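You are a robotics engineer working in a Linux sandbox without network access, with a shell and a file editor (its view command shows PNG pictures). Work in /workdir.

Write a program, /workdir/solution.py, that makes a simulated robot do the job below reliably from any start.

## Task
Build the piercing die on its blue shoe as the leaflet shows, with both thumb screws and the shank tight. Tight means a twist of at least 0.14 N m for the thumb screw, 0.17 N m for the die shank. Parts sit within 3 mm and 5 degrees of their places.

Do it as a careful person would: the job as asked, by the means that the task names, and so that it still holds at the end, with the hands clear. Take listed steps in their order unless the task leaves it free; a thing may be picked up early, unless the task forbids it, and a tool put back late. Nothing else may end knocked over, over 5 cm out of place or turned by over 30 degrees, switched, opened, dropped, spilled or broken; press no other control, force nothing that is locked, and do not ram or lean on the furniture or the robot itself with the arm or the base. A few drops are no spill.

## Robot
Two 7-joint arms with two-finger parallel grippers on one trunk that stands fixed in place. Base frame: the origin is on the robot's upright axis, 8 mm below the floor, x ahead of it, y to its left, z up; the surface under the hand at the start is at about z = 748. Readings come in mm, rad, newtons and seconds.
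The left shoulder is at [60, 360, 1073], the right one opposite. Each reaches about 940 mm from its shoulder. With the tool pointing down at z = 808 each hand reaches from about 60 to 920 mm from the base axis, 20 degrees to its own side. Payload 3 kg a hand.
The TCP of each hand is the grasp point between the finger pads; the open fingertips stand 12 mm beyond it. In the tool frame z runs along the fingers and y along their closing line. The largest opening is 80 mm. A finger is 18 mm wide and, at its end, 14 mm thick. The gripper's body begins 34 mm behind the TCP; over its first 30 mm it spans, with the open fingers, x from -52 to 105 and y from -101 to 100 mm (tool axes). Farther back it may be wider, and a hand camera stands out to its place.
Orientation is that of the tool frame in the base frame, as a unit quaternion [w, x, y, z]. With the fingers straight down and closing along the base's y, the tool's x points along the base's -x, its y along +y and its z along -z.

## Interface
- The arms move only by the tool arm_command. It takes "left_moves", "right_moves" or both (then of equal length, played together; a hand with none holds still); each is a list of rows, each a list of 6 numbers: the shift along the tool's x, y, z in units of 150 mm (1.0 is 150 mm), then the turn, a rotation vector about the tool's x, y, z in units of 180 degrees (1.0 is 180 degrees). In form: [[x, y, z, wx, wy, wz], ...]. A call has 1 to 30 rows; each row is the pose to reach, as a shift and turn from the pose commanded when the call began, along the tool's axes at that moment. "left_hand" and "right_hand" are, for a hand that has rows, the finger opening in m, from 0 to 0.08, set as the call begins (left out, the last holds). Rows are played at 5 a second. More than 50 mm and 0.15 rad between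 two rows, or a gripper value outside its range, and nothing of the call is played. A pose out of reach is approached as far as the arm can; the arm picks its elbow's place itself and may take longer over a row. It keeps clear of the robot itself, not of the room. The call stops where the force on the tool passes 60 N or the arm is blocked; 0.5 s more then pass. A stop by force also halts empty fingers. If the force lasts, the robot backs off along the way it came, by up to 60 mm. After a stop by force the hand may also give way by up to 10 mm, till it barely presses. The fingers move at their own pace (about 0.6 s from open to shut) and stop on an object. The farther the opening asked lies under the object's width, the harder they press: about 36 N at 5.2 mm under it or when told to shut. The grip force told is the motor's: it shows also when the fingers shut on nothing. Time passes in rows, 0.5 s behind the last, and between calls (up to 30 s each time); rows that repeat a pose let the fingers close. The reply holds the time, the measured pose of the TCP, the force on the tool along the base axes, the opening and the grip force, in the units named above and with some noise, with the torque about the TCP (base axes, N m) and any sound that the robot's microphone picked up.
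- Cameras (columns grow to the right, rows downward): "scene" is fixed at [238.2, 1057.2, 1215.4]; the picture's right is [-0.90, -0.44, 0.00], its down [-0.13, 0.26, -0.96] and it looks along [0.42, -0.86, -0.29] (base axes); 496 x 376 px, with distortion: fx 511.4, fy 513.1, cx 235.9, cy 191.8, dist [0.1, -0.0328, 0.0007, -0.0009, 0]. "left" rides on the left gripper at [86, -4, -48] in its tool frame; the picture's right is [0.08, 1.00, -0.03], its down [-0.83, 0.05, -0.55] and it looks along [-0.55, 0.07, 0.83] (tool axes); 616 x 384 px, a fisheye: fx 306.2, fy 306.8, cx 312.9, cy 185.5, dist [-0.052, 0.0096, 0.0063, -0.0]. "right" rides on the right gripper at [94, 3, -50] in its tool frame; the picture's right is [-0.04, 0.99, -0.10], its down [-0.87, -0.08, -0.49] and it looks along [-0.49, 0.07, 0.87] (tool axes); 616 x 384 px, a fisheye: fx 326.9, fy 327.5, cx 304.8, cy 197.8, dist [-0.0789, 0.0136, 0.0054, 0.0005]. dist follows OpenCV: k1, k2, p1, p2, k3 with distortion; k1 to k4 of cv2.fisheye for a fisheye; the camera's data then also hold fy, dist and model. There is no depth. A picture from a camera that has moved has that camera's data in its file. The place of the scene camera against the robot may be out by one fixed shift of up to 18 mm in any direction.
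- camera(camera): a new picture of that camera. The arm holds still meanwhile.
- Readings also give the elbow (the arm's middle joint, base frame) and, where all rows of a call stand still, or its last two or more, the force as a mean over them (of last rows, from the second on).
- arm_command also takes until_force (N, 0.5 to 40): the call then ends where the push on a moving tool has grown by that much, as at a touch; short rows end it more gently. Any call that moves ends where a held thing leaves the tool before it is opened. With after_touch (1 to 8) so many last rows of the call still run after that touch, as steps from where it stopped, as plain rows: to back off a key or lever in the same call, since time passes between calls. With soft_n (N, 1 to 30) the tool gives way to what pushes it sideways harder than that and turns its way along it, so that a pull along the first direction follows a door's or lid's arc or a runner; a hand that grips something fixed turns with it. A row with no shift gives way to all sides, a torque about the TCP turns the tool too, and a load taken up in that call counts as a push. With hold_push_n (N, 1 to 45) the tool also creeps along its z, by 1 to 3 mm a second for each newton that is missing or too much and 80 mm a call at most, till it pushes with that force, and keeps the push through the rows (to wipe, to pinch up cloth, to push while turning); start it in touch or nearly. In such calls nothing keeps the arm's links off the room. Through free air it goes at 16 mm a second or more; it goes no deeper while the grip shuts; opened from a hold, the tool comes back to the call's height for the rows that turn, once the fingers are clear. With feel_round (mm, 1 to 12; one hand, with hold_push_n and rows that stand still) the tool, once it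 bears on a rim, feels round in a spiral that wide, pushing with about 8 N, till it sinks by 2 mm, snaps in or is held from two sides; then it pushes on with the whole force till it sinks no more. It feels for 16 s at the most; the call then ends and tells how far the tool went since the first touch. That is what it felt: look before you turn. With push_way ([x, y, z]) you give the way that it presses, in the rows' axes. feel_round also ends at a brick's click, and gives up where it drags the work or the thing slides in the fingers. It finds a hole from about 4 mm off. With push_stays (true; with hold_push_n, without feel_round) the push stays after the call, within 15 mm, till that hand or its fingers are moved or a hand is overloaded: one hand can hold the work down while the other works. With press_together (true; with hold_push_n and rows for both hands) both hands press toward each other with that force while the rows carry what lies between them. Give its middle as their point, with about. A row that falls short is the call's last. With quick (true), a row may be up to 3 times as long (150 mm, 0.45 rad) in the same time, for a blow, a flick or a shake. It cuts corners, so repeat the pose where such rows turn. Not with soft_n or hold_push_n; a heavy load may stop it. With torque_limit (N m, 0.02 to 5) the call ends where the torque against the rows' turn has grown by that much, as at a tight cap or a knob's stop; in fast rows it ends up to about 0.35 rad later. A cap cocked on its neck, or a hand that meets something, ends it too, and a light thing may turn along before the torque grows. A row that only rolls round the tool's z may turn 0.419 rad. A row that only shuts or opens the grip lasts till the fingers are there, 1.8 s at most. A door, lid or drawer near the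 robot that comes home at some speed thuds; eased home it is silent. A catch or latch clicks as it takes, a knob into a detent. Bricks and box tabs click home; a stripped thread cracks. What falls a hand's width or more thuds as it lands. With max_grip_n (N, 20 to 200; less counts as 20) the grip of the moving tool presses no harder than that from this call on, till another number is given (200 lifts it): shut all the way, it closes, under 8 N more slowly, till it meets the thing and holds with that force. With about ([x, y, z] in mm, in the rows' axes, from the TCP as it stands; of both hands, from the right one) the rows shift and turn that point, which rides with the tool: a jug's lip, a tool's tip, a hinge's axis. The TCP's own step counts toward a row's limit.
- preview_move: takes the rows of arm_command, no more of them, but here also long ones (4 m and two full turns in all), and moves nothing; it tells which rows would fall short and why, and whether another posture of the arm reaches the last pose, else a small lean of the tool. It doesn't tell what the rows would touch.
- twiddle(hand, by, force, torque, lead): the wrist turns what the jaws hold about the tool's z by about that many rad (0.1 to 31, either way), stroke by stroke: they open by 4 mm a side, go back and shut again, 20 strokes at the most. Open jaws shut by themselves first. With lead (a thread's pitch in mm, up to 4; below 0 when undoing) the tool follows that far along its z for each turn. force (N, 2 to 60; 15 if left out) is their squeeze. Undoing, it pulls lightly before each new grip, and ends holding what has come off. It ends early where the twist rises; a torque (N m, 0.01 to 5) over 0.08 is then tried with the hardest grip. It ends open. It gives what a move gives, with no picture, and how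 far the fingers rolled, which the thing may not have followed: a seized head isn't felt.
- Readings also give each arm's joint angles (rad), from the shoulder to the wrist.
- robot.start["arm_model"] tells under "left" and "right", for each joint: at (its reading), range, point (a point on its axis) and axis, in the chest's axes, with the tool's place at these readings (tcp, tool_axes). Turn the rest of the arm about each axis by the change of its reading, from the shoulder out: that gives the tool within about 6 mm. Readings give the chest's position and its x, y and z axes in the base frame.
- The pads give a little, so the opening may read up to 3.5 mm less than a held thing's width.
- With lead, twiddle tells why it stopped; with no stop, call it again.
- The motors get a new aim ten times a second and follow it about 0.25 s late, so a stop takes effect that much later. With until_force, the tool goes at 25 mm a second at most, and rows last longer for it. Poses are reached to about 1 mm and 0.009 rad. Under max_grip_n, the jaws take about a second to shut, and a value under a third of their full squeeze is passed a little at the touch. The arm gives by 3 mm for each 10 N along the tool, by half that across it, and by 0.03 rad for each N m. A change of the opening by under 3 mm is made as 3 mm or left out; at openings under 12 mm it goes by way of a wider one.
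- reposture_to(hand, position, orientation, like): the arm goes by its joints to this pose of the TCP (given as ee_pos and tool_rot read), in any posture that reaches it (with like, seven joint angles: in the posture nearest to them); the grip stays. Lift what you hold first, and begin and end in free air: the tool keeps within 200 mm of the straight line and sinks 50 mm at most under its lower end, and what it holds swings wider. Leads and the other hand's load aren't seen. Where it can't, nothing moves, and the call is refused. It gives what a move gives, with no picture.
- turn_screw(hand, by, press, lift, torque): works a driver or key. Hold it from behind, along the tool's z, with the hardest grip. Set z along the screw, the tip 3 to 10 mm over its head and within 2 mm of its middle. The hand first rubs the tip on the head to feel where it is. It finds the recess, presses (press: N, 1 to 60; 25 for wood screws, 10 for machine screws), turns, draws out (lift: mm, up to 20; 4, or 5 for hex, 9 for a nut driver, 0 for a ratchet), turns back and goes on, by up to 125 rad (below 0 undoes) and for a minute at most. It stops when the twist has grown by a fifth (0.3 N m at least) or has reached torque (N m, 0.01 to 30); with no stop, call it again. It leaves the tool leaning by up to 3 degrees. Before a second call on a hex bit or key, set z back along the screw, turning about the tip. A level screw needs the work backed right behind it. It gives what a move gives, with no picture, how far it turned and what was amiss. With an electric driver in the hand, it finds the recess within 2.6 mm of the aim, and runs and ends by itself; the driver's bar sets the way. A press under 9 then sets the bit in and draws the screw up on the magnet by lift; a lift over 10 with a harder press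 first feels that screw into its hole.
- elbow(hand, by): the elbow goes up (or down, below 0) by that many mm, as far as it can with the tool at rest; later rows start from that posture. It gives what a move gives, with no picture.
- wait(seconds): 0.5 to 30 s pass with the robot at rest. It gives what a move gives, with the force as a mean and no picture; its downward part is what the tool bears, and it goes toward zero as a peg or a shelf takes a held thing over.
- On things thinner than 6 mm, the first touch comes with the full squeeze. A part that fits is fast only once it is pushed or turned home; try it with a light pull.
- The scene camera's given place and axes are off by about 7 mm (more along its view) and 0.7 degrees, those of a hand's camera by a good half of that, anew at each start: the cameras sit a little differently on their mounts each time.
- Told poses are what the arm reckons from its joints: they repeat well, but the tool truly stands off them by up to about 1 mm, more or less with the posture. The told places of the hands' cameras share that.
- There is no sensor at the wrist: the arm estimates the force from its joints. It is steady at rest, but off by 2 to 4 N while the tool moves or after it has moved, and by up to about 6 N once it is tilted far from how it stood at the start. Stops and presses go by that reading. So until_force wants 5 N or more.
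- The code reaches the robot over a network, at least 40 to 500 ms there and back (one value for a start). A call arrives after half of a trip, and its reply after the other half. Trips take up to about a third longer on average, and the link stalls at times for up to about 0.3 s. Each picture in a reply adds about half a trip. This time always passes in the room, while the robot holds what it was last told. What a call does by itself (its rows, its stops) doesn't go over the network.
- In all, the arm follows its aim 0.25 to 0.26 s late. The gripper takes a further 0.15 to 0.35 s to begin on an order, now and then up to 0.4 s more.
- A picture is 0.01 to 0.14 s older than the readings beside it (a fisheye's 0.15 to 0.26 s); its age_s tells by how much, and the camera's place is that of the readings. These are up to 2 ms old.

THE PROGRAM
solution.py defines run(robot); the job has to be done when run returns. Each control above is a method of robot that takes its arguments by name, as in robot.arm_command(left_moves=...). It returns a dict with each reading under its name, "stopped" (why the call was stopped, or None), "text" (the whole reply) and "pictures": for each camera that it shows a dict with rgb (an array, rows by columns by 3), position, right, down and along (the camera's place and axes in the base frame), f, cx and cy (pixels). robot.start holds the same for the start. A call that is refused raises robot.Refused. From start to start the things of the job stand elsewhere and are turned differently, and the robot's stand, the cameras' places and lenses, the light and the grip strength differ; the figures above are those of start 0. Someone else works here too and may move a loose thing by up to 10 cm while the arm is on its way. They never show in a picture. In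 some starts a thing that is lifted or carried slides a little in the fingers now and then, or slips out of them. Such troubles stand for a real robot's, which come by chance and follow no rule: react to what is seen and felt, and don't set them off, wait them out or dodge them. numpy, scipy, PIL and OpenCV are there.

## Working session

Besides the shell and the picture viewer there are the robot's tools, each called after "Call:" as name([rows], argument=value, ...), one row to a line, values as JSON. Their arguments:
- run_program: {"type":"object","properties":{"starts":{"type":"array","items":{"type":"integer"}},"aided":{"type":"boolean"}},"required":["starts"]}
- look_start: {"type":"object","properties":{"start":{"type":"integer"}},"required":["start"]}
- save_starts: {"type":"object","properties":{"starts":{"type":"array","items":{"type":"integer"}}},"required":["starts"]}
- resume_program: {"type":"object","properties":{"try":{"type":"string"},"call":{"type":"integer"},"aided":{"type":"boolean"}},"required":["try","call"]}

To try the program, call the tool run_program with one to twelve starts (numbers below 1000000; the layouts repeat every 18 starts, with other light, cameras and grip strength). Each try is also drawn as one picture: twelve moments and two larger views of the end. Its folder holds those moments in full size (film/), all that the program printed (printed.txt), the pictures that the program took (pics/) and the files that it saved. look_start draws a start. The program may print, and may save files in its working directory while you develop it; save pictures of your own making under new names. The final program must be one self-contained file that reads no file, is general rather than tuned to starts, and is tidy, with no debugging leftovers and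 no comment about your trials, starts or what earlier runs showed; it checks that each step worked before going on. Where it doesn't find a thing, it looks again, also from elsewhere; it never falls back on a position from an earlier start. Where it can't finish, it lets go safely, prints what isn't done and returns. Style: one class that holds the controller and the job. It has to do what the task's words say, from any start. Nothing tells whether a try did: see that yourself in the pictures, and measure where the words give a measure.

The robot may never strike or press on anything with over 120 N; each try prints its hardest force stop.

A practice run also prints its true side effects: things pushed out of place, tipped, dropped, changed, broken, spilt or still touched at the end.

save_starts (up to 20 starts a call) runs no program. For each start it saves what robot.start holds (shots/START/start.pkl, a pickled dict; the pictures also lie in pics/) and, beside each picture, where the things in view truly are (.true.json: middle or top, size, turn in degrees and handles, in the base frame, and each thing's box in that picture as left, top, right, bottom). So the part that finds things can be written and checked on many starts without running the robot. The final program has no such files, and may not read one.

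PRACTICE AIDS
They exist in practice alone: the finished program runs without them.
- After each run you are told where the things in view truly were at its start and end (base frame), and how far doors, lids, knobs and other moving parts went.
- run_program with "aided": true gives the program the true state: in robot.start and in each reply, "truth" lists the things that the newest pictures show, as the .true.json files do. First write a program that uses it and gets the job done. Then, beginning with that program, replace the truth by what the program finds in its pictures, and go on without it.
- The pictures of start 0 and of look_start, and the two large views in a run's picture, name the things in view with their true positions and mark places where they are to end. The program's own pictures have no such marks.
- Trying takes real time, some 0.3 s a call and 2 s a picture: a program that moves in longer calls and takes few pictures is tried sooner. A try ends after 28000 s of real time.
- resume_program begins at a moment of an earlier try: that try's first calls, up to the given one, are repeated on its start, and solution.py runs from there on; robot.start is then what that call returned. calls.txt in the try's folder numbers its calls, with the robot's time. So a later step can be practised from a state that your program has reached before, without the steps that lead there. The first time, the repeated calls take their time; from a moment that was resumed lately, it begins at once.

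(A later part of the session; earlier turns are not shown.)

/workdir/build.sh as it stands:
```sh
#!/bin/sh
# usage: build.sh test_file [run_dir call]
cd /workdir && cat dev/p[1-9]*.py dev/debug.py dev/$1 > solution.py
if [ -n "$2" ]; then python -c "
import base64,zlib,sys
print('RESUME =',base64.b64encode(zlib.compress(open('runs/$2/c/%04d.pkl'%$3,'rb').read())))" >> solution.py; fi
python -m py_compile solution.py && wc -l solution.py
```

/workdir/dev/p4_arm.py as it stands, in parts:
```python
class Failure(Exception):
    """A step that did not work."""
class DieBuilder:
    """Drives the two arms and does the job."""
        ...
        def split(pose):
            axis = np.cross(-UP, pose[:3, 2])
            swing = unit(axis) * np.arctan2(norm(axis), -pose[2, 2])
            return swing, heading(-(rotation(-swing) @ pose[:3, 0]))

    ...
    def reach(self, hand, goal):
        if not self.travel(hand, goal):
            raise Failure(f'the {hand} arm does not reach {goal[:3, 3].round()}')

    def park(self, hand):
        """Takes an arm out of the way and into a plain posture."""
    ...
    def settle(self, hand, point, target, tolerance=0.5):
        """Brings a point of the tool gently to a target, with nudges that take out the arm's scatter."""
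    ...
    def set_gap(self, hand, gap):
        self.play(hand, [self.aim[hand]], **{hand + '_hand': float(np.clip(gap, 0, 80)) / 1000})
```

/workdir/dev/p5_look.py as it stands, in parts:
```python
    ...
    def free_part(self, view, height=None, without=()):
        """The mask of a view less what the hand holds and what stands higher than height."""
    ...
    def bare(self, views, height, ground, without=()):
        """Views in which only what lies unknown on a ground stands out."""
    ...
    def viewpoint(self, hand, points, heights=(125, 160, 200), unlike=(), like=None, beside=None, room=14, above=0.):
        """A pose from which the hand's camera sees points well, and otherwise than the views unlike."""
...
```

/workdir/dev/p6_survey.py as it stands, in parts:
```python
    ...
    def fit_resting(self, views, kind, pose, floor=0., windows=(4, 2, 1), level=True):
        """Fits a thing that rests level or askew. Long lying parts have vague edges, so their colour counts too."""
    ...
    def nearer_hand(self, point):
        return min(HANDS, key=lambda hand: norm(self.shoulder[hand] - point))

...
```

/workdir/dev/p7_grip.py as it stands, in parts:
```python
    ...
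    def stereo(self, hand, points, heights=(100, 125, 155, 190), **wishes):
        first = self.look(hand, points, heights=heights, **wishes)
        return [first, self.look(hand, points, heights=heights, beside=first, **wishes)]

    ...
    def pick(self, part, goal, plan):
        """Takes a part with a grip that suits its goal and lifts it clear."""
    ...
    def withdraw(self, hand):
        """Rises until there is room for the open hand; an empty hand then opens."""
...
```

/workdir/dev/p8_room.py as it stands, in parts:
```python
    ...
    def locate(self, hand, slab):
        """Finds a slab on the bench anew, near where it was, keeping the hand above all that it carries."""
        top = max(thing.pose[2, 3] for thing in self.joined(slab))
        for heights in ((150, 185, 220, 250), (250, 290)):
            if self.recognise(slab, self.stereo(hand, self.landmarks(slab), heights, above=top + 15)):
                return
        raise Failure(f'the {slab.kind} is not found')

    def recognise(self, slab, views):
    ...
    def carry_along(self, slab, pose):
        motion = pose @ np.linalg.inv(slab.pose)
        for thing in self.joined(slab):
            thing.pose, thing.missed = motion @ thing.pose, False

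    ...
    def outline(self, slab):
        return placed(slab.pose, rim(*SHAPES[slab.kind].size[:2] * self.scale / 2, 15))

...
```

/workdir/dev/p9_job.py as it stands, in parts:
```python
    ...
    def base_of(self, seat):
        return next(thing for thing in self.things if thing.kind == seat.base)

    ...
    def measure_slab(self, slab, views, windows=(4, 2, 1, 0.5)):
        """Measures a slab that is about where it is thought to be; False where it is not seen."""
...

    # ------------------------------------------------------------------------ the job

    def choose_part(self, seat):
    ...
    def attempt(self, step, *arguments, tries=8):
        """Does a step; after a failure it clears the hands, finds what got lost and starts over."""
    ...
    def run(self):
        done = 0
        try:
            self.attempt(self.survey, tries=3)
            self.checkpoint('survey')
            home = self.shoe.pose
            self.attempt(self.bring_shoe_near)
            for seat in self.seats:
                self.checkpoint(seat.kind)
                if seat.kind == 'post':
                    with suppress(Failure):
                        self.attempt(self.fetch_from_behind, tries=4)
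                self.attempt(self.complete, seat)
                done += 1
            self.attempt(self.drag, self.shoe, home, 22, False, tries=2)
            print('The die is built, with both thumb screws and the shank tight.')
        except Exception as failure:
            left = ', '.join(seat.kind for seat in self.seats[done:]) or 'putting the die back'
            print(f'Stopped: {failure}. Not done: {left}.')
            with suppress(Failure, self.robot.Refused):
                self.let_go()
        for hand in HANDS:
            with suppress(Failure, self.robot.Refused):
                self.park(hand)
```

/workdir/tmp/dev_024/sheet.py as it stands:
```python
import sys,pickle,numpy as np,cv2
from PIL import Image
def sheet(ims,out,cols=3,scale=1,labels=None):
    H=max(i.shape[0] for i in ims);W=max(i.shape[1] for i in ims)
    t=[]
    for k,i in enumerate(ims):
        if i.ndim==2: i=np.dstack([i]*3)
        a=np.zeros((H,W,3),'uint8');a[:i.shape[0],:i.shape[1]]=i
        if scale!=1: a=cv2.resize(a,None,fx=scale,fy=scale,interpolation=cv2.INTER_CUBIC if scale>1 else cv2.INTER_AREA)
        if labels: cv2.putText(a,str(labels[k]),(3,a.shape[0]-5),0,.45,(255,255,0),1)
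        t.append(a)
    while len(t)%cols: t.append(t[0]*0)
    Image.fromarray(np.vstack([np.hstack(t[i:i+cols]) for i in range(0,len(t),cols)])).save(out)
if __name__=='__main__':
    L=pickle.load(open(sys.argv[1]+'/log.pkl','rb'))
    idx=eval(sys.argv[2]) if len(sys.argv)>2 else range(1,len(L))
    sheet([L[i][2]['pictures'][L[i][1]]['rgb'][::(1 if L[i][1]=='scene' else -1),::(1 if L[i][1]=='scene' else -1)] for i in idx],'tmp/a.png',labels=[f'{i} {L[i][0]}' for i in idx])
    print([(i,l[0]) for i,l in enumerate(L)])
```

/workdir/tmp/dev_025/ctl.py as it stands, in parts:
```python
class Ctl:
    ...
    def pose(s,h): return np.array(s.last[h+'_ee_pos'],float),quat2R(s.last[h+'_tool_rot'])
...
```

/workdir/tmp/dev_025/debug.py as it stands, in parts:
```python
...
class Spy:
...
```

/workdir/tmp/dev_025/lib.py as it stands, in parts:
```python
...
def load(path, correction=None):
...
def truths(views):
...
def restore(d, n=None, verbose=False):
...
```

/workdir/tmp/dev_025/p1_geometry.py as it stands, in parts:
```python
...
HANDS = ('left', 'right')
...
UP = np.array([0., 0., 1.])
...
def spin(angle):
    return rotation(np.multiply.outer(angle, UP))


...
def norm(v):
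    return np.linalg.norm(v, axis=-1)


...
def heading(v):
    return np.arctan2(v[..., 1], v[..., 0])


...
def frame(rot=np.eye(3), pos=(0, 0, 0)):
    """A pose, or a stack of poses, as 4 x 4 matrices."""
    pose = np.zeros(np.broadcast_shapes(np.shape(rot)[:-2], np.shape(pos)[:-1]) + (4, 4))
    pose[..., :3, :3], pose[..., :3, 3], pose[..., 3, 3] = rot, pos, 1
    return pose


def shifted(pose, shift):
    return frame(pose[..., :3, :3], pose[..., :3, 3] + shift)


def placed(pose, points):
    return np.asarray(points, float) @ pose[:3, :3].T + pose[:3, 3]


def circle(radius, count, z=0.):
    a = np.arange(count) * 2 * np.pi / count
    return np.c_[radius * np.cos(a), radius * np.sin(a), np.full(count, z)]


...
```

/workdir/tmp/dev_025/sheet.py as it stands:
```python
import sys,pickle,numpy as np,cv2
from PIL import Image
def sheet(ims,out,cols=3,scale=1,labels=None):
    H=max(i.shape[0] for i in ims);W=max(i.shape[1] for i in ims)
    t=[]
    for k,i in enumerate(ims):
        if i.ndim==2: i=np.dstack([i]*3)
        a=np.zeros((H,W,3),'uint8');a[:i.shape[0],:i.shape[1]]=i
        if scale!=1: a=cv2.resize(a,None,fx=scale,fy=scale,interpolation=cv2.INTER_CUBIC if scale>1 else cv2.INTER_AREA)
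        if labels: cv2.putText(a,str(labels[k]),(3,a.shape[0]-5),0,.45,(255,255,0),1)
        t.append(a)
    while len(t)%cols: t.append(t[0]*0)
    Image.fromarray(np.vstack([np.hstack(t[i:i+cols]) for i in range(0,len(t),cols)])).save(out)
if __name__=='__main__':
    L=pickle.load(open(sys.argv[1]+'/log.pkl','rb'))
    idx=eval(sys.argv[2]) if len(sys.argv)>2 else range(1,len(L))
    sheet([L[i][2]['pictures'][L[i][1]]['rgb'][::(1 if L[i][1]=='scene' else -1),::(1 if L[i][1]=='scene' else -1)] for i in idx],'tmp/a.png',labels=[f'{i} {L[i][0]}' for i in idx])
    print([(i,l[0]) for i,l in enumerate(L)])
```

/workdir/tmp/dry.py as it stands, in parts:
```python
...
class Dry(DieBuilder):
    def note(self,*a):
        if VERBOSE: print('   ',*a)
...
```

```bash
cd /workdir && cat tmp/dry.py | head -150; tail -100 runs/028_start1022/calls.txt | awk '{printf "%s:%s:%s ", $1, int($2), substr($4,1,3)}'
```

```text
exec(open('/workdir/dev/lib.py').read())
import time, copy
class Dry(DieBuilder):
    def note(self,*a):
        if VERBOSE: print('   ',*a)
    def stereo(self, hand, points, heights=(100, 125, 155, 190), **w):
        if LOOK: self.viewpoint(hand, points, heights=heights, **w)
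        return []
    def inspect(self, hand, part, like=None): return self.stereo(hand, self.landmarks(part), like=like)
    def pick(self, part, goal, plan):
        self.inspect(plan.hand, part, plan.pick)
        part.width=plan.width; part.grip=np.linalg.inv(plan.pick)@part.pose; self.held[plan.hand]=part
        if plan.cost>4.5: self.ev.append(f'{part.kind}:{plan.cost:.1f}'+(f'SKEW{plan.opening:.0f}' if plan.opening>plan.width+11 else ''))
    def set_down(self, hand, spot):
        part=self.held[hand]; self.place_pose(hand,spot); part.pose,part.floor,part.ground=spot.pose,spot.floor,[]; self.held[hand]=None
        self.ev.append('r-'+part.kind+('(end)' if part.width>grip_width(part.kind,self.scale)+.1 else ''))
    def view_slab(self,hand,slab,like): self.stereo(hand,placed(slab.pose, SHAPES[slab.kind].holes * (1.1, 1.1, 0)),(110, 140, 175, 210, 250),like=like)
    def insert(self, hand, seat, views):
        part=self.held[hand]; self.place_pose(hand,self.goal_of(seat)); part.seat,seat.part,part.pose=seat,part,self.seat_pose(seat); self.held[hand]=None; seat.proud=seat.short
    def press_home(self, seat): self.upright_pose(self.seat_pose(seat)[:3,3]+15*UP,0)
    def tighten(self, seat):
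        hand,tool=self.upright_pose(seat.part.pose[:3,3]+4*UP,32)
        c=min(self.clearance(hand,frame(attitude(a),tool[:3,3]),hand_points(32),self.obstacles()) for a in np.arange(0,6.3,.2))
        if c<3: self.ev.append(f'SWEEP {c:.0f}')
    def recognise(self, slab, views): self.carry_along(slab,shifted(slab.pose,vars(self).pop('pend',0))); return True
    def bear_down(self,*a): pass
    def blend_aim(self,*a): pass
    def force(self,*a): pass
    def rub(self,slab,way):
        hand,step=DieBuilder.rub(self,slab,way); self.pend=step*.93; self.ev.append('rub-'+slab.kind); return hand,step
    def shove(self,slab,axis,*a):
        hand,step=DieBuilder.shove(self,slab,axis,*a); self.pend=step; self.ev.append(f's{axis}'); return hand,step
    def press(self,*a): pass
    def reach(self,hand,goal): pass
    def set_gap(self,*a): pass
    def lower(self,*a): return False
    def shift(self,*a,**k): pass
    def withdraw(self,*a): pass
    def move(self,*a,**k): pass
    def find_lost(self): pass
    def let_go(self): self.held={h:None for h in HANDS}
def scatter(b,rng):
    parts=[p for p in b.parts if p.kind not in('post','dowel','punch')]
    for p in parts: p.pose=None
    rng.shuffle(parts); parts.sort(key=lambda p:SHAPES[p.kind].round)
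    for p in parts:
        for _ in range(5000):
            x,y=rng.uniform(480,910),b.shoe.pose[1,3]+rng.uniform(-380,450)
            pose=resting_pose(p.kind,np.pi/2*(p.kind in TIGHT),b.scale,x,y,b.level,rng.uniform(0,7))
            pts=placed(pose,np.vstack(solids(p.kind,b.scale)))
            if b.inland(pts).min()>20 and plan_distance(pts,b.obstacles()).min()>12 and plan_distance(pts,prisms('leaflet',b.leaflet.pose,1)).min()>20 and min(norm(b.shoulder[h][:2]-(x,y)) for h in HANDS)<882: break
        p.pose,p.floor=pose,b.level
def dry(b):
    vars(b).pop("note",0); b.__class__=Dry; b.ev=[]; b.unreached={h:[] for h in HANDS}; b.robot=Record(Refused=KeyError); home=b.shoe.pose
    def att(step,*a):
        for i in range(3):
            try: return step(*a)
            except Failure as f:
                b.let_go()
                if i==2 or 'still' not in str(f): raise
    try:
        att(b.bring_shoe_near)
        for seat in b.seats:
            if seat.kind=='post': b.ev.append('<'); att(b.fetch_from_behind); b.ev.append('>')
            att(b.complete,seat)
        att(b.drag,b.shoe,home,22,False)
    except Failure as f: b.ev.append('FAIL '+str(f)); return False
    return True
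DIRS=['/workdir/runs/'+x for x in ('024_start216','024_start217','012_start182','024_start219','024_start220','024_start221','024_start222','024_start223','022_start206','022_start207','019_start190','019_start191','021_start192','021_start193','020_start194','021_start195','020_start196','024_start233')]
VERBOSE=os.environ.get('V'); LOOK=True
if __name__=='__main__':
  for a in sys.argv[1:]:
    t=time.time()
    if a.isdigit():
        a=int(a); b=restore(DIRS[a%len(DIRS)])
        if a>=len(DIRS): scatter(b,np.random.default_rng(a))
    else: b=restore(a); a=a[-3:]
    if b.lost_parts(): continue
    before=draw_map(b,z=.6)
    if not dry(b): cv2.imwrite(f'/workdir/tmp/dry_{a}.png',np.hstack([before,draw_map(b,z=.6)]))
    print(a,round(time.time()-t),*b.ev,flush=True)
1022:1928:arm 1023:1930:arm 1024:1931:arm 1025:1932:arm 1026:1932:pre 1027:1938:arm 1028:1938:pre 1029:1944:arm 1030:1944:cam 1031:1944:pre 1032:1947:arm 1033:1948:cam 1034:1948:pre 1035:1955:arm 1036:1956:arm 1037:1956:cam 1038:1956:pre 1039:1959:arm 1040:1959:cam 1041:1959:pre 1042:1962:arm 1043:1962:cam 1044:1964:arm 1045:1965:arm 1046:1967:arm 1047:1968:arm 1048:1969:arm 1049:1971:arm 1050:1971:pre 1051:1977:arm 1052:1977:cam 1053:1979:arm 1054:1980:arm 1055:1984:arm 1056:1988:arm 1057:1989:arm 1058:1991:arm 1059:1992:arm 1060:1992:cam 1061:1992:pre 1062:1996:arm 1063:1996:cam 1064:1996:pre 1065:1998:arm 1066:1998:cam 1067:1999:pre 1068:2001:arm 1069:2001:cam 1070:2002:pre 1071:2005:arm 1072:2005:cam 1073:2005:pre 1074:2012:arm 1075:2013:arm 1076:2013:cam 1077:2014:pre 1078:2017:arm 1079:2017:cam 1080:2017:pre 1081:2024:arm 1082:2025:arm 1083:2027:arm 1084:2029:arm 1085:2029:arm 1086:2091:twi 1087:2092:arm 1088:2127:twi 1089:2127:arm 1090:2140:twi 1091:2141:arm 1092:2143:arm 1093:2143:pre 1094:2148:arm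 1095:2148:cam 1096:2148:pre 1097:2151:arm 1098:2151:cam 1099:2151:cam 1100:2151:pre 1101:2154:arm 1102:2154:cam 1103:2154:pre 1104:2157:arm 1105:2157:cam 1106:2158:pre 1107:2161:arm 1108:2162:arm 1109:2165:arm 1110:2170:arm 1111:2170:arm 1112:2174:arm 1113:2174:arm 1114:2175:pre 1115:2177:arm 1116:2177:cam 1117:2178:pre 1118:2180:arm 1119:2180:cam 1120:2181:pre 1121:2185:arm 
```

```bash
cd /workdir && cat > tmp/t29.py <<'E'
exec(open('/workdir/dev/lib.py').read())
def true_offset(T,c0):
    get=lambda *N:[np.array(t['centre']) for t in T if t['name'] in N and norm((t['centre']-c0)[:2])<150]
    lo=get('die shoe','die plate','stripper plate')
    for k in ('thumb screw','dowel pin'):
        if len(get(k))==2: lo+=get(k)
    hi=get('punch plate','top plate','die shank')
    if len(get('headed punch'))==2: hi+=get('headed punch')
    return np.mean(hi,0)-np.mean(lo,0)
for d in sys.argv[1:]:
    fs=sorted(glob.glob(d+'/v/*.pkl'))
    b=restore(d,int(fs[-1][-8:-4])); views=[load(f,b.correction) for f in fs[-2:]]
    top=b.base_of(b.seats[-1])
    ok=b.recognise(b.shoe,views); was=top.pose; R=b.shoe.pose[:3,:3]
    r=b.fit_resting([Record(**{**vars(v),'free':b.free_part(v,top.pose[2,3])}) for v in views],'top plate',top.pose,0,(4,2,1,.5))
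    t=true_offset(truths(views),b.shoe.pose[:3,3])
    print(d[-3:],ok,'sup %.2f'%r.support,[round(e.share,2) for e in r.edges],'seen',((r.pose-was)[:3,3]@R).round(1),'true',(t@R)[:2].round(1),'yaw %.1f'%np.degrees(heading((np.linalg.inv(was)@r.pose)[:3,0])),
       b.shoe.pose[:2,3].round())
E
python tmp/t29.py runs/02[456]_* 2>&1 | sed 's/np.float64//g'
```

```text
numpy/_core/fromnumeric.py:3860: RuntimeWarning: Mean of empty slice.
  return _methods._mean(a, axis=axis, dtype=dtype,
numpy/_core/_methods.py:144: RuntimeWarning: invalid value encountered in scalar divide
  ret = ret.dtype.type(ret / rcount)
216 False sup 0.00 [(0.0), (0.0)] seen [0. 0. 0.] true [2.9 0.4] yaw -0.0 [694.   2.]
217 True sup 0.88 [(0.47), (0.26)] seen [0.1 0.6 0.1] true [0.2 0.2] yaw -1.0 [ 714. -243.]
219 True sup 0.89 [(0.42), (0.26)] seen [-1.  -0.8 -0.2] true [-1.  -0.8] yaw -1.2 [ 622. -110.]
220 True sup 0.99 [(0.38), (0.13)] seen [-0.  -0.2  0.3] true [-0.8 -0.4] yaw 0.1 [873.  27.]
221 True sup 0.98 [(0.36), (0.36)] seen [1.  0.9 0.2] true [nan nan] yaw -1.2 [703.  -6.]
222 True sup 0.85 [(0.37), (0.23)] seen [ 0.3 -0.1  0.1] true [0.6 1. ] yaw -0.3 [799. 115.]
223 True sup 0.68 [(0.44), (0.39)] seen [ 2.   0.1 -0.2] true [-0.   0.3] yaw 0.4 [813. -14.]
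233 True sup 0.92 [(0.39), (0.35)] seen [ 2.8 -0.9 -0.4] true [2.1 0.1] yaw -1.4 [802. -53.]
234 True sup 0.98 [(0.35), (0.33)] seen [ 3.1 -0.2 -0.3] true [2.5 0.5] yaw -0.8 [821.   6.]
237 True sup 0.61 [(0.39), (0.37)] seen [ 0.  -1.4 -0.3] true [-0.  -0.7] yaw 0.0 [ 788. -152.]
239 True sup 0.99 [(0.39), (0.23)] seen [-0.7 -0.4 -0.3] true [-0.2 -1.4] yaw 1.2 [843. -13.]
242 True sup 0.65 [(0.42), (0.37)] seen [ 0.4 -2.   0. ] true [ 0.5 -0.8] yaw 0.8 [796. 103.]
243 True sup 0.44 [(0.41), (0.29)] seen [ 0.2 -1.8 -0.1] true [ 0.5 -0.2] yaw 0.5 [777.  20.]
244 True sup 0.96 [(0.44), (0.37)] seen [ 2.3  2.1 -0.1] true [2.3 1.3] yaw -0.6 [ 761. -147.]
245 True sup 0.96 [(0.39), (0.37)] seen [-0.8 -0.6 -0.8] true [-0.4 -0.3] yaw -0.4 [819. -15.]
246 True sup 0.68 [(0.44), (0.39)] seen [ 1.8 -0.2  0.1] true [2. 1.] yaw -0.8 [ 734. -202.]
247 True sup 0.74 [(0.36), (0.4)] seen [1.1 1.4 0.3] true [1.4 1. ] yaw -1.1 [ 769. -163.]
248 True sup 0.99 [(0.41), (0.25)] seen [-0.4  0.2  0.1] true [-0.4  0.7] yaw 0.9 [759. -23.]
249 True sup 0.76 [(0.39), (0.39)] seen [-1.5  1.  -0.1] true [-1.   0.5] yaw 0.5 [791. 134.]
250 True sup 0.40 [(0.37), (0.38)] seen [ 0.9 -0.4 -0.2] true [0.8 1.6] yaw -1.0 [778. 106.]
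254 True sup 0.65 [(0.42), (0.36)] seen [-0.3 -1.3 -0.1] true [0. 0.] yaw 0.3 [754.  77.]
256 True sup 0.82 [(0.38), (0.37)] seen [ 0.2 -0.8 -0.3] true [ 0.5 -1.2] yaw -0.1 [871.  24.]
257 True sup 0.55 [(0.38), (0.37)] seen [ 1.  -2.2  0.4] true [ 1.6 -0.7] yaw -0.5 [841. -10.]
264 True sup 0.95 [(0.39), (0.35)] seen [ 0.4  0.1 -0.2] true [ 0.7 -0.4] yaw 1.2 [ 750. -190.]
265 True sup 0.44 [(0.39), (0.37)] seen [-0.4 -0.2 -0.2] true [-0.1  0.5] yaw -1.7 [ 779. -165.]
270 True sup 0.96 [(0.4), (0.34)] seen [ 0.4  3.3 -0.4] true [ 0.5 -0.6] yaw -0.3 [820.  -6.]
```

```bash
cd /workdir && cat > tmp/t30.py <<'E'
exec(open('/workdir/dev/lib.py').read())
def lohi(T,c0):
    get=lambda *N:[np.array(t['centre']) for t in T if t['name'] in N and norm((t['centre']-c0)[:2])<150]
    lo=get('die shoe','die plate','stripper plate')
    for k in ('thumb screw','dowel pin'):
        if len(get(k))==2: lo+=get(k)
    hi=get('punch plate','top plate','die shank')
    if len(get('headed punch'))==2: hi+=get('headed punch')
    return np.mean(lo,0),np.mean(hi,0)
for d in sys.argv[1:]:
    n=[int(l.split()[0]) for l in open(d+'/calls.txt') if 'twiddle' in l][-1]
    fs=[f for f in sorted(glob.glob(d+'/v/*.pkl')) if int(f[-8:-4])>n]
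    b=restore(d,int(fs[2][-8:-4])); views=[load(f,b.correction) for f in fs[:2]]
    top=b.base_of(b.seats[-1]); R=b.shoe.pose[:3,:3]
    lo,hi=lohi(truths(views+[load(f) for f in fs[2:5]]),b.shoe.pose[:3,3])
    et=(top.pose[:3,3]-hi)@R
    r=b.fit_resting([Record(**{**vars(v),'free':b.free_part(v,b.shoe.pose[2,3])}) for v in views],'shoe',b.shoe.pose,0,(4,2,1,.5))
    es=(r.pose[:3,3]-lo)@R
    b=restore(d,int(fs[-1][-8:-4])); views=[load(f,b.correction) for f in fs[-2:]]
    b.recognise(b.shoe,views); lo,hi=lohi(truths(views),b.shoe.pose[:3,3])
    print(d[-3:],'top',et[:2].round(1),'shoe same views',es[:2].round(1),'%.2f'%r.support,[float(round(e.share,2)) for e in r.edges],'shoe by locate',((b.shoe.pose[:3,3]-lo)@R)[:2].round(1))
E
python tmp/t30.py runs/02[56]_* 2>&1
```

```text
234 top [-0.5  1.2] shoe same views [0.2 0.3] 0.99 [0.24, 0.22] shoe by locate [ 0.3 -0.1]
237 top [ 0.9 -1. ] shoe same views [ 0.5 -0.1] 1.00 [0.2, 0.05] shoe by locate [ 1.1 -6.9]
239 top [-0.1  1.5] shoe same views [ 0.6 -0.5] 0.95 [0.19, 0.1] shoe by locate [ 0.7 -1.2]
242 top [-1.6 -0.6] shoe same views [0.3 0. ] 0.99 [0.22, 0.12] shoe by locate [ 0.1 -4.1]
243 top [-0.7  1.2] shoe same views [0.1 0.5] 1.00 [0.19, 0.09] shoe by locate [ 0.1 -3.8]
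244 top [ 0.  -0.5] shoe same views [ 0.4 -0.1] 1.00 [0.25, 0.21] shoe by locate [ 0.2 -0.8]
245 top [-1.3 -1.8] shoe same views [ 0.3 -1. ] 0.99 [0.14, 0.27] shoe by locate [ 0.5 -0.6]
246 top [-0.9  0.4] shoe same views [-0.2  0.1] 1.00 [0.17, 0.06] shoe by locate [0.2 1.6]
247 top [-0.5  0. ] shoe same views [ 0.5 -0.1] 1.00 [0.2, 0.2] shoe by locate [ 0.4 -0.3]
248 top [0.8 1.2] shoe same views [0.1 0.3] 1.00 [0.24, 0.09] shoe by locate [0.2 0.2]
249 top [-0.3 -0.4] shoe same views [-0.   0.1] 0.87 [0.2, 0.18] shoe by locate [-0.3  0.4]
250 top [0.9 0.4] shoe same views [-0.3  0. ] 1.00 [0.21, 0.27] shoe by locate [-0.  -5.9]
254 top [0.8 0.4] shoe same views [1.1 0. ] 1.00 [0.19, 0.08] shoe by locate [ 0.5 -5.7]
256 top [-0.1  0.8] shoe same views [0.4 0.2] 1.00 [0.21, 0.0] shoe by locate [-0.1 -0.9]
257 top [0.  1.8] shoe same views [ 1.3 -0. ] 1.00 [0.21, 0.09] shoe by locate [-0.2 -3. ]
264 top [-0.2  0.8] shoe same views [ 0.5 -0.9] 0.95 [0.21, 0.1] shoe by locate [ 0.5 -0.1]
265 top [-0.5  1.8] shoe same views [-0.2  0.2] 1.00 [0.25, 0.27] shoe by locate [-0.  -6.1]
270 top [ 0.9 -0.5] shoe same views [-0.1 -0.5] 1.00 [0.25, 0.23] shoe by locate [-0.  -4.6]
```

```bash
cd /workdir && cat > tmp/t31.py <<'E'
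exec(open('/workdir/tmp/t30.py').read().split('for d in sys')[0])
E=[]
for d in sys.argv[1:]:
    n=[int(l.split()[0]) for l in open(d+'/calls.txt') if 'twiddle' in l][-1]
    fs=[f for f in sorted(glob.glob(d+'/v/*.pkl')) if int(f[-8:-4])>n]
    b=restore(d,int(fs[2][-8:-4])); views=[load(f,b.correction) for f in fs[:2]]
    top=b.base_of(b.seats[-1]); R=b.shoe.pose[:3,:3]
    lo,hi=lohi(truths(views+[load(f) for f in fs[2:5]]),b.shoe.pose[:3,3])
    b.measure_slab(b.shoe,views)
    out=[];offs=[]
    for p in b.parts:
        if p.kind in('post','shank'):
            r=b.fit_resting(b.bare(views,p.pose[2,3],[],[p]),p.kind,p.pose,top.pose[2,3],(4,2,1,.5))
            offs.append((r.pose-p.pose)[:3,3]@R); out+= [offs[-1].round(1),'%.2f'%r.support]
    t=((hi-lo)@R)[:2]; E.append([np.mean(offs[:2],0)[:2]-t,offs[2][:2]-t,np.mean(offs,0)[:2]-t])
    print(d[-3:],'true',t.round(1),*out)
print(np.sqrt(np.mean(np.square(E),0)),np.abs(E).max(0))
E
python tmp/t31.py runs/02[56]_* 2>&1
```

```text
234 true [ 0.3 -0.9] [ 0.2 -2.  -0.2] 0.54 [-0.3 -0.4 -0.3] 0.74 [ 0.1 -0.7  0.1] 0.80
237 true [1.  0.7] [ 0.2  0.2 -0.3] 0.42 [ 0.7 -0.2 -0.7] 0.72 [ 0.9  0.2 -0.7] 0.53
239 true [-0.1 -1.1] [-0.2  0.5 -0. ] 0.68 [-0.7 -3.3 -0.1] 0.76 [-0.4 -0.9 -0.3] 0.81
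242 true [-0.3 -0.8] [-1.   0.2 -0.3] 0.79 [-0.7 -2.   0. ] 0.55 [-0.5 -0.5  0. ] 0.67
243 true [ 0.6 -0.1] [ 0.1 -0.1 -0. ] 0.72 [ 1.6 -0.2  0. ] 0.68 [ 0.7 -0.1  0.1] 0.81
244 true [0.1 1.8] [-0.   0.8 -0.4] 0.66 [-0.   2.1 -0.4] 0.74 [0.  1.4 0.1] 0.77
245 true [-0.6 -0.1] [-0.3 -0.4 -1. ] 0.57 [-0.6  0.3 -0.2] 0.69 [-0.5 -0.  -0.6] 0.75
246 true [-0.3  0.3] [-0.5  0.4 -0.8] 0.59 [-0.7 -0.3 -0. ] 0.74 [-0.7  0.  -0.3] 0.67
247 true [-0.2  0.6] [-0.5  0.3 -0.5] 0.66 [-0.2  0.8 -0.3] 0.75 [-0.8  0.3 -0.6] 0.74
248 true [-0.8  0.5] [ 0.6 -0.1 -0.4] 0.67 [-0.1  1.4  0.4] 0.69 [-0.2  0.7  0.6] 0.83
249 true [-2.2  0.7] [-1.9  0.7  0.1] 0.68 [-2.1  2.  -0.3] 0.87 [-2.   0.7 -0.2] 0.87
250 true [0.8 2.4] [ 1.   3.1 -0.3] 0.70 [ 1.   1.9 -0.4] 0.64 [ 1.7  2.  -0.3] 0.75
254 true [0.1 0.2] [-0.5 -0.3 -0.4] 0.63 [-0.8  0.4  0. ] 0.48 [-0.1 -0.5 -0.6] 0.66
256 true [ 1.  -0.3] [ 0.4 -0.7 -0.3] 0.74 [ 0.7  0.2 -0.5] 0.78 [ 0.4 -0.2 -0. ] 0.82
257 true [1.3 0. ] [-0.4 -0.8 -0.3] 0.72 [ 0.7  0.4 -0.6] 0.71 [ 0.1 -0.2 -0.5] 0.79
264 true [ 0.6 -0.4] [ 0.   0.  -0.2] 0.87 [ 0.1  1.  -0.1] 0.93 [0.1 0.4 0.1] 0.85
265 true [-0.8  1.1] [-0.3 -1.  -0.8] 0.78 [-0.1  3.  -0.2] 0.71 [-0.5  0.6 -0.4] 0.86
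270 true [ 0.4 -0.5] [ 1.  -0.2 -0.8] 0.60 [ 1.1 -1.  -0.4] 0.84 [ 1.2 -0.4 -0.5] 0.79
[[0.54 0.37]
 [0.5  0.38]
 [0.51 0.33]] [[1.18 0.94]
 [1.25 0.8 ]
 [1.2  0.89]]
```

```bash
cd /workdir && cp -r dev tmp/dev_028 && python - <<'E'
f='/workdir/dev/p9_job.py'; s=open(f).read()
old="    # ------------------------------------------------------------------------ the job\n"
new='''    def top_offset(self, hand, seat):
        """How far the part on top of the die stands beside its place over the shoe."""
        part, base = seat.part, self.base_of(seat)
        views = self.stereo(hand, self.outline(base), (140, 175, 210, 250))
        bare = self.bare(views, part.pose[2, 3], [], [part])
        result = max((self.fit_resting(bare, part.kind, shifted(part.pose, way), base.pose[2, 3], (4, 2, 1, 0.5))
                      for way in circle(5, 6)), key=lambda result: result.support)
        self.note('TOP', result.support, (result.pose - part.pose)[:3, 3])
        if result.support > 0.45:
            self.carry_along(part, frame(part.pose[:3, :3], result.pose[:3, 3]))
            if self.measure_slab(self.shoe, views):
                return (result.pose - part.pose)[:3, 3] * (1, 1, 0)
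        self.locate(hand, self.shoe)
        raise Failure(f'the {part.kind} is not seen over the shoe')

    def draw_top(self, seat, offset):
        """Grips that part where it stands and draws it to its place."""
        spot = Record(pose=shifted(seat.part.pose, offset), floor=self.base_of(seat).pose[2, 3] + 8)
        plan = self.plan(seat.part, spot, spot)
        if plan is None:
            raise Failure(f'no hand gets at the {seat.kind}')
        hand, top = plan.hand, placed(np.linalg.inv(plan.pick), spot.pose[:3, 3])
        self.note('DRAW', hand, plan.cost, plan.pick[:3, 2], top)
        self.reach(hand, shifted(plan.pick, 45 * UP))
        self.set_gap(hand, plan.opening)
        if self.settle(hand, top, spot.pose[:3, 3]):
            self.set_gap(hand, 0)
            self.settle(hand, top, seat.part.pose[:3, 3])
            self.set_gap(hand, plan.opening)
        self.withdraw(hand)

    def straighten(self, seat):
        """The posts have play in the shoe; where they lean, the top is drawn back over it."""
        hand = self.nearer_hand(seat.part.pose[:3, 3])
        for tolerance in (1.3, 1.6, 2, 2.4):
            offset = self.top_offset(hand, seat)
            self.note('OFFSET', offset @ self.shoe.pose[:3, :3], self.true_top())
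            if norm(offset) < tolerance:
                return
            self.draw_top(seat, offset)
        raise Failure('the posts keep leaning')

'''+old
assert s.count(old)==1
s=s.replace(old,new)
old="            self.attempt(self.drag, self.shoe, home, 22, False, tries=2)\n"
assert s.count(old)==1
s=s.replace(old,old+"            self.attempt(self.straighten, self.seats[-1], tries=3)\n")
s=s.replace("or 'putting the die back'","or 'setting the die back straight'")
open(f,'w').write(s)
E
tail -32 dev/p9_job.py
cat > tmp/t32.py <<'E'
exec(open('/workdir/tmp/t30.py').read().split('for d in sys')[0])
rng=np.random.default_rng(0)
for d in sys.argv[1:]:
    n=[int(l.split()[0]) for l in open(d+'/calls.txt') if 'twiddle' in l][-1]
    fs=[f for f in sorted(glob.glob(d+'/v/*.pkl')) if int(f[-8:-4])>n]
    b=restore(d,int(fs[2][-8:-4])); views=[load(f,b.correction) for f in fs[:2]]
    R=b.shoe.pose[:3,:3]; seat=b.seats[-1]
    lo,hi=lohi(truths(views+[load(f) for f in fs[2:5]]),b.shoe.pose[:3,3])
    b.stereo=lambda *a,**k: views; out=[]
    for e in ((0,-8,0),(2,5,0)):
        b.carry_along(b.shoe,b.shoe.pose@frame(spin(rng.normal()*.015),e))
        out.append(((b.top_offset(views[0].hand,seat)-(hi-lo))@R)[:2].round(1))
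    b=restore(d,int(fs[-1][-8:-4])); seat=b.seats[-1]; base=b.base_of(seat)
    spot=Record(pose=seat.part.pose,floor=base.pose[2,3]+8); p=b.plan(seat.part,spot,spot)
    h=b.nearer_hand(base.pose[:3,3]); v=b.latest[h]; m=np.linalg.inv(v.tool)@v.camera
    t1=b.viewpoint(h,b.outline(base),(140,175,210,250)); t2=b.viewpoint(h,b.outline(base),(140,175,210,250),like=t1,beside=Record(camera=t1@m))
    print(d[-3:],'err',*out,p and (p.hand[0],round(float(p.cost),1),p.pick[:3,2].round(2),placed(np.linalg.inv(p.pick),spot.pose[:3,3]).round()),h[0],*[placed(np.linalg.inv(base.pose),(t@m)[:3,3]).round() for t in (t1,t2)])
E
python tmp/t32.py runs/02[56]_* 2>&1 | sed 's/array//g; s/  */ /g'
```

```text
                return step(*arguments)
            except Exception as failure:
                self.note('FAILURE', failure if isinstance(failure, Failure) else traceback.format_exc())
                if tried == tries - 1:
                    raise
                print(f'At {self.reading["time"]:.0f} s: {failure}; trying again.')

    def run(self):
        done = 0
        try:
            self.attempt(self.survey, tries=3)
            self.checkpoint('survey')
            home = self.shoe.pose
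            self.attempt(self.bring_shoe_near)
            for seat in self.seats:
                self.checkpoint(seat.kind)
                if seat.kind == 'post':
                    with suppress(Failure):
                        self.attempt(self.fetch_from_behind, tries=4)
                self.attempt(self.complete, seat)
                done += 1
            self.attempt(self.drag, self.shoe, home, 22, False, tries=2)
            self.attempt(self.straighten, self.seats[-1], tries=3)
            print('The die is built, with both thumb screws and the shank tight.')
        except Exception as failure:
            left = ', '.join(seat.kind for seat in self.seats[done:]) or 'setting the die back straight'
            print(f'Stopped: {failure}. Not done: {left}.')
            with suppress(Failure, self.robot.Refused):
                self.let_go()
        for hand in HANDS:
            with suppress(Failure, self.robot.Refused):
                self.park(hand)
234 err [-0.2 0.2] [-0.1 0.2] ('r', 0.6, ([ 0., 0., -1.]), ([-2., 0., -8.])) r [ 30. -85. 140.] [ 44. 10. 140.]
237 err [-0.1 -0.6] [ 0.2 -0.3] ('r', 0.5, ([ 0., 0., -1.]), ([-0., 0., -8.])) r [ -1. -45. 140.] [ 85. -30. 140.]
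239 err [-0.4 0.2] [-0.4 0.2] ('l', 0.8, ([ 0.08, -0.1 , -0.99]), ([-1., 0., -7.])) l [-45. 6. 140.] [ 45. -6. 140.]
242 err [-0.2 0.2] [-0.2 0.2] ('l', 0.5, ([ 0., 0., -1.]), ([ 0., 0., -8.])) l [-22. -39. 140.] [-23. 38. 140.]
243 err [-0. -0.1] [ 0. -0.1] ('l', 0.5, ([ 0., 0., -1.]), ([ 0., -0., -8.])) l [-44. -78. 140.] [ -5. 45. 140.]
244 err [-0.1 -0.5] [-0.2 -0.4] ('r', 0.5, ([ 0., 0., -1.]), ([-0., 0., -8.])) r [ -0. -0. 140.] [ 23. -87. 140.]
245 err [-0. 0.] [0. 0.] ('r', 0.9, ([ 0.14, 0.22, -0.97]), ([-2., 0., -7.])) l [ -4. -90. 140.] [ 45. 3. 140.]
246 err [-0.3 -0.2] [-0.3 -0.2] ('r', 0.5, ([ 0., 0., -1.]), ([ 0., 0., -8.])) r [ 0. -0. 140.] [ 89. 10. 140.]
247 err [-0.5 -0.3] [-0.6 -0.3] ('r', 0.5, ([ 0., 0., -1.]), ([ 0., 0., -8.])) r [ -0. 0. 175.] [ 64. -63. 140.]
248 err [0.5 0.2] [0.6 0.2] ('r', 0.5, ([ 0., 0., -1.]), ([ 0., 0., -8.])) r [ 0. -0. 140.] [ 86. -27. 140.]
249 err [ 0.2 -0. ] [ 0.2 -0. ] ('l', 0.5, ([ 0., 0., -1.]), ([ 0., 0., -8.])) l [-43. 14. 140.] [ 43. -14. 140.]
250 err [ 0.9 -0.5] [ 1. -0.5] ('l', 0.5, ([ 0., 0., -1.]), ([ 0., -0., -8.])) l [-40. -21. 140.] [ 38. -24. 140.]
254 err [-0.2 -0.8] [-0.2 -0.7] ('l', 0.5, ([ 0., 0., -1.]), ([ 0., 0., -8.])) l [-42. -15. 140.] [ 39. -81. 140.]
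256 err [-0.6 0. ] [-0.6 0.1] ('r', 1.0, ([ 0.22, 0.13, -0.97]), ([-2., 0., -7.])) r [ 7. -90. 140.] [-22. 40. 140.]
257 err [-1.2 -0.1] [-1.2 -0.2] ('l', 0.8, ([ 0.1 , -0.09, -0.99]), ([-1., 0., -7.])) l [ -0. 0. 140.] [ 90. 5. 140.]
264 err [-0.5 0.8] [-0.5 0.9] ('r', 0.5, ([ 0., 0., -1.]), ([ 0., 0., -8.])) r [ 44. 10. 140.] [-44. -10. 140.]
265 err [ 0.3 -0.5] [ 0.3 -0.5] ('r', 0.5, ([ 0., 0., -1.]), ([ 0., 0., -8.])) r [ 42. -16. 140.] [-41. -80. 140.]
270 err [1.4 0.1] [1.6 0.1] ('r', 0.5, ([ 0., 0., -1.]), ([ 0., 0., -8.])) r [ 29. -85. 140.] [-44. -10. 140.]
```

```bash
cd /workdir && cat >> dev/debug.py <<'E'
def _true_top(self):
    T = self.robot.truth or []; c0 = self.shoe.pose[:3, 3]
    get = lambda *N: [t for t in T if t['name'] in N and norm((t['centre'] - c0)[:2]) < 150]
    lo = get('die shoe', 'die plate', 'stripper plate'); hi = get('punch plate', 'top plate', 'die shank')
    yaws = [t['yaw'] % 180 for t in get('die plate', 'stripper plate', 'punch plate', 'top plate')] + [t['yaw'] for t in get('die shank')]
    for k in ('thumb screw', 'dowel pin'):
        if len(get(k)) == 2: lo += get(k)
    if len(get('headed punch')) == 2: hi += get('headed punch')
    if lo: self.lo = np.mean([t['centre'] for t in lo], 0)
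    if not hi or not hasattr(self, 'lo'): return None
    return f"true {((np.mean([t['centre'] for t in hi], 0) - self.lo) @ self.shoe.pose[:3, :3])[:2]} lo {self.lo[:2]} yaws {yaws} z {[t['centre'][2] for t in hi]}"
DieBuilder.true_top = _true_top
E
cat > dev/t_plumb.py <<'E'
def run(robot):
    b = DieBuilder(Spy(robot))
    try:
        b.run()
        seat = b.seats[-1]; hand = b.nearer_hand(seat.part.pose[:3, 3])
        for way in ((0, 6, 0), (6, 0, 0), (0, -6, 0), (-3, 2, 0)):
            offset = b.top_offset(hand, seat); way = b.shoe.pose[:3, :3] @ way
            b.note('DISTURB', way)
            pose = seat.part.pose; seat.part.pose = shifted(pose, way)
            b.draw_top(seat, offset - way); seat.part.pose = pose
            b.attempt(b.straighten, seat, tries=3)
        for hand in HANDS: b.park(hand)
    except Exception:
        b.note(traceback.format_exc())
LAST = 99
E
./build.sh t_plumb.py
```

```text
2268 solution.py
```

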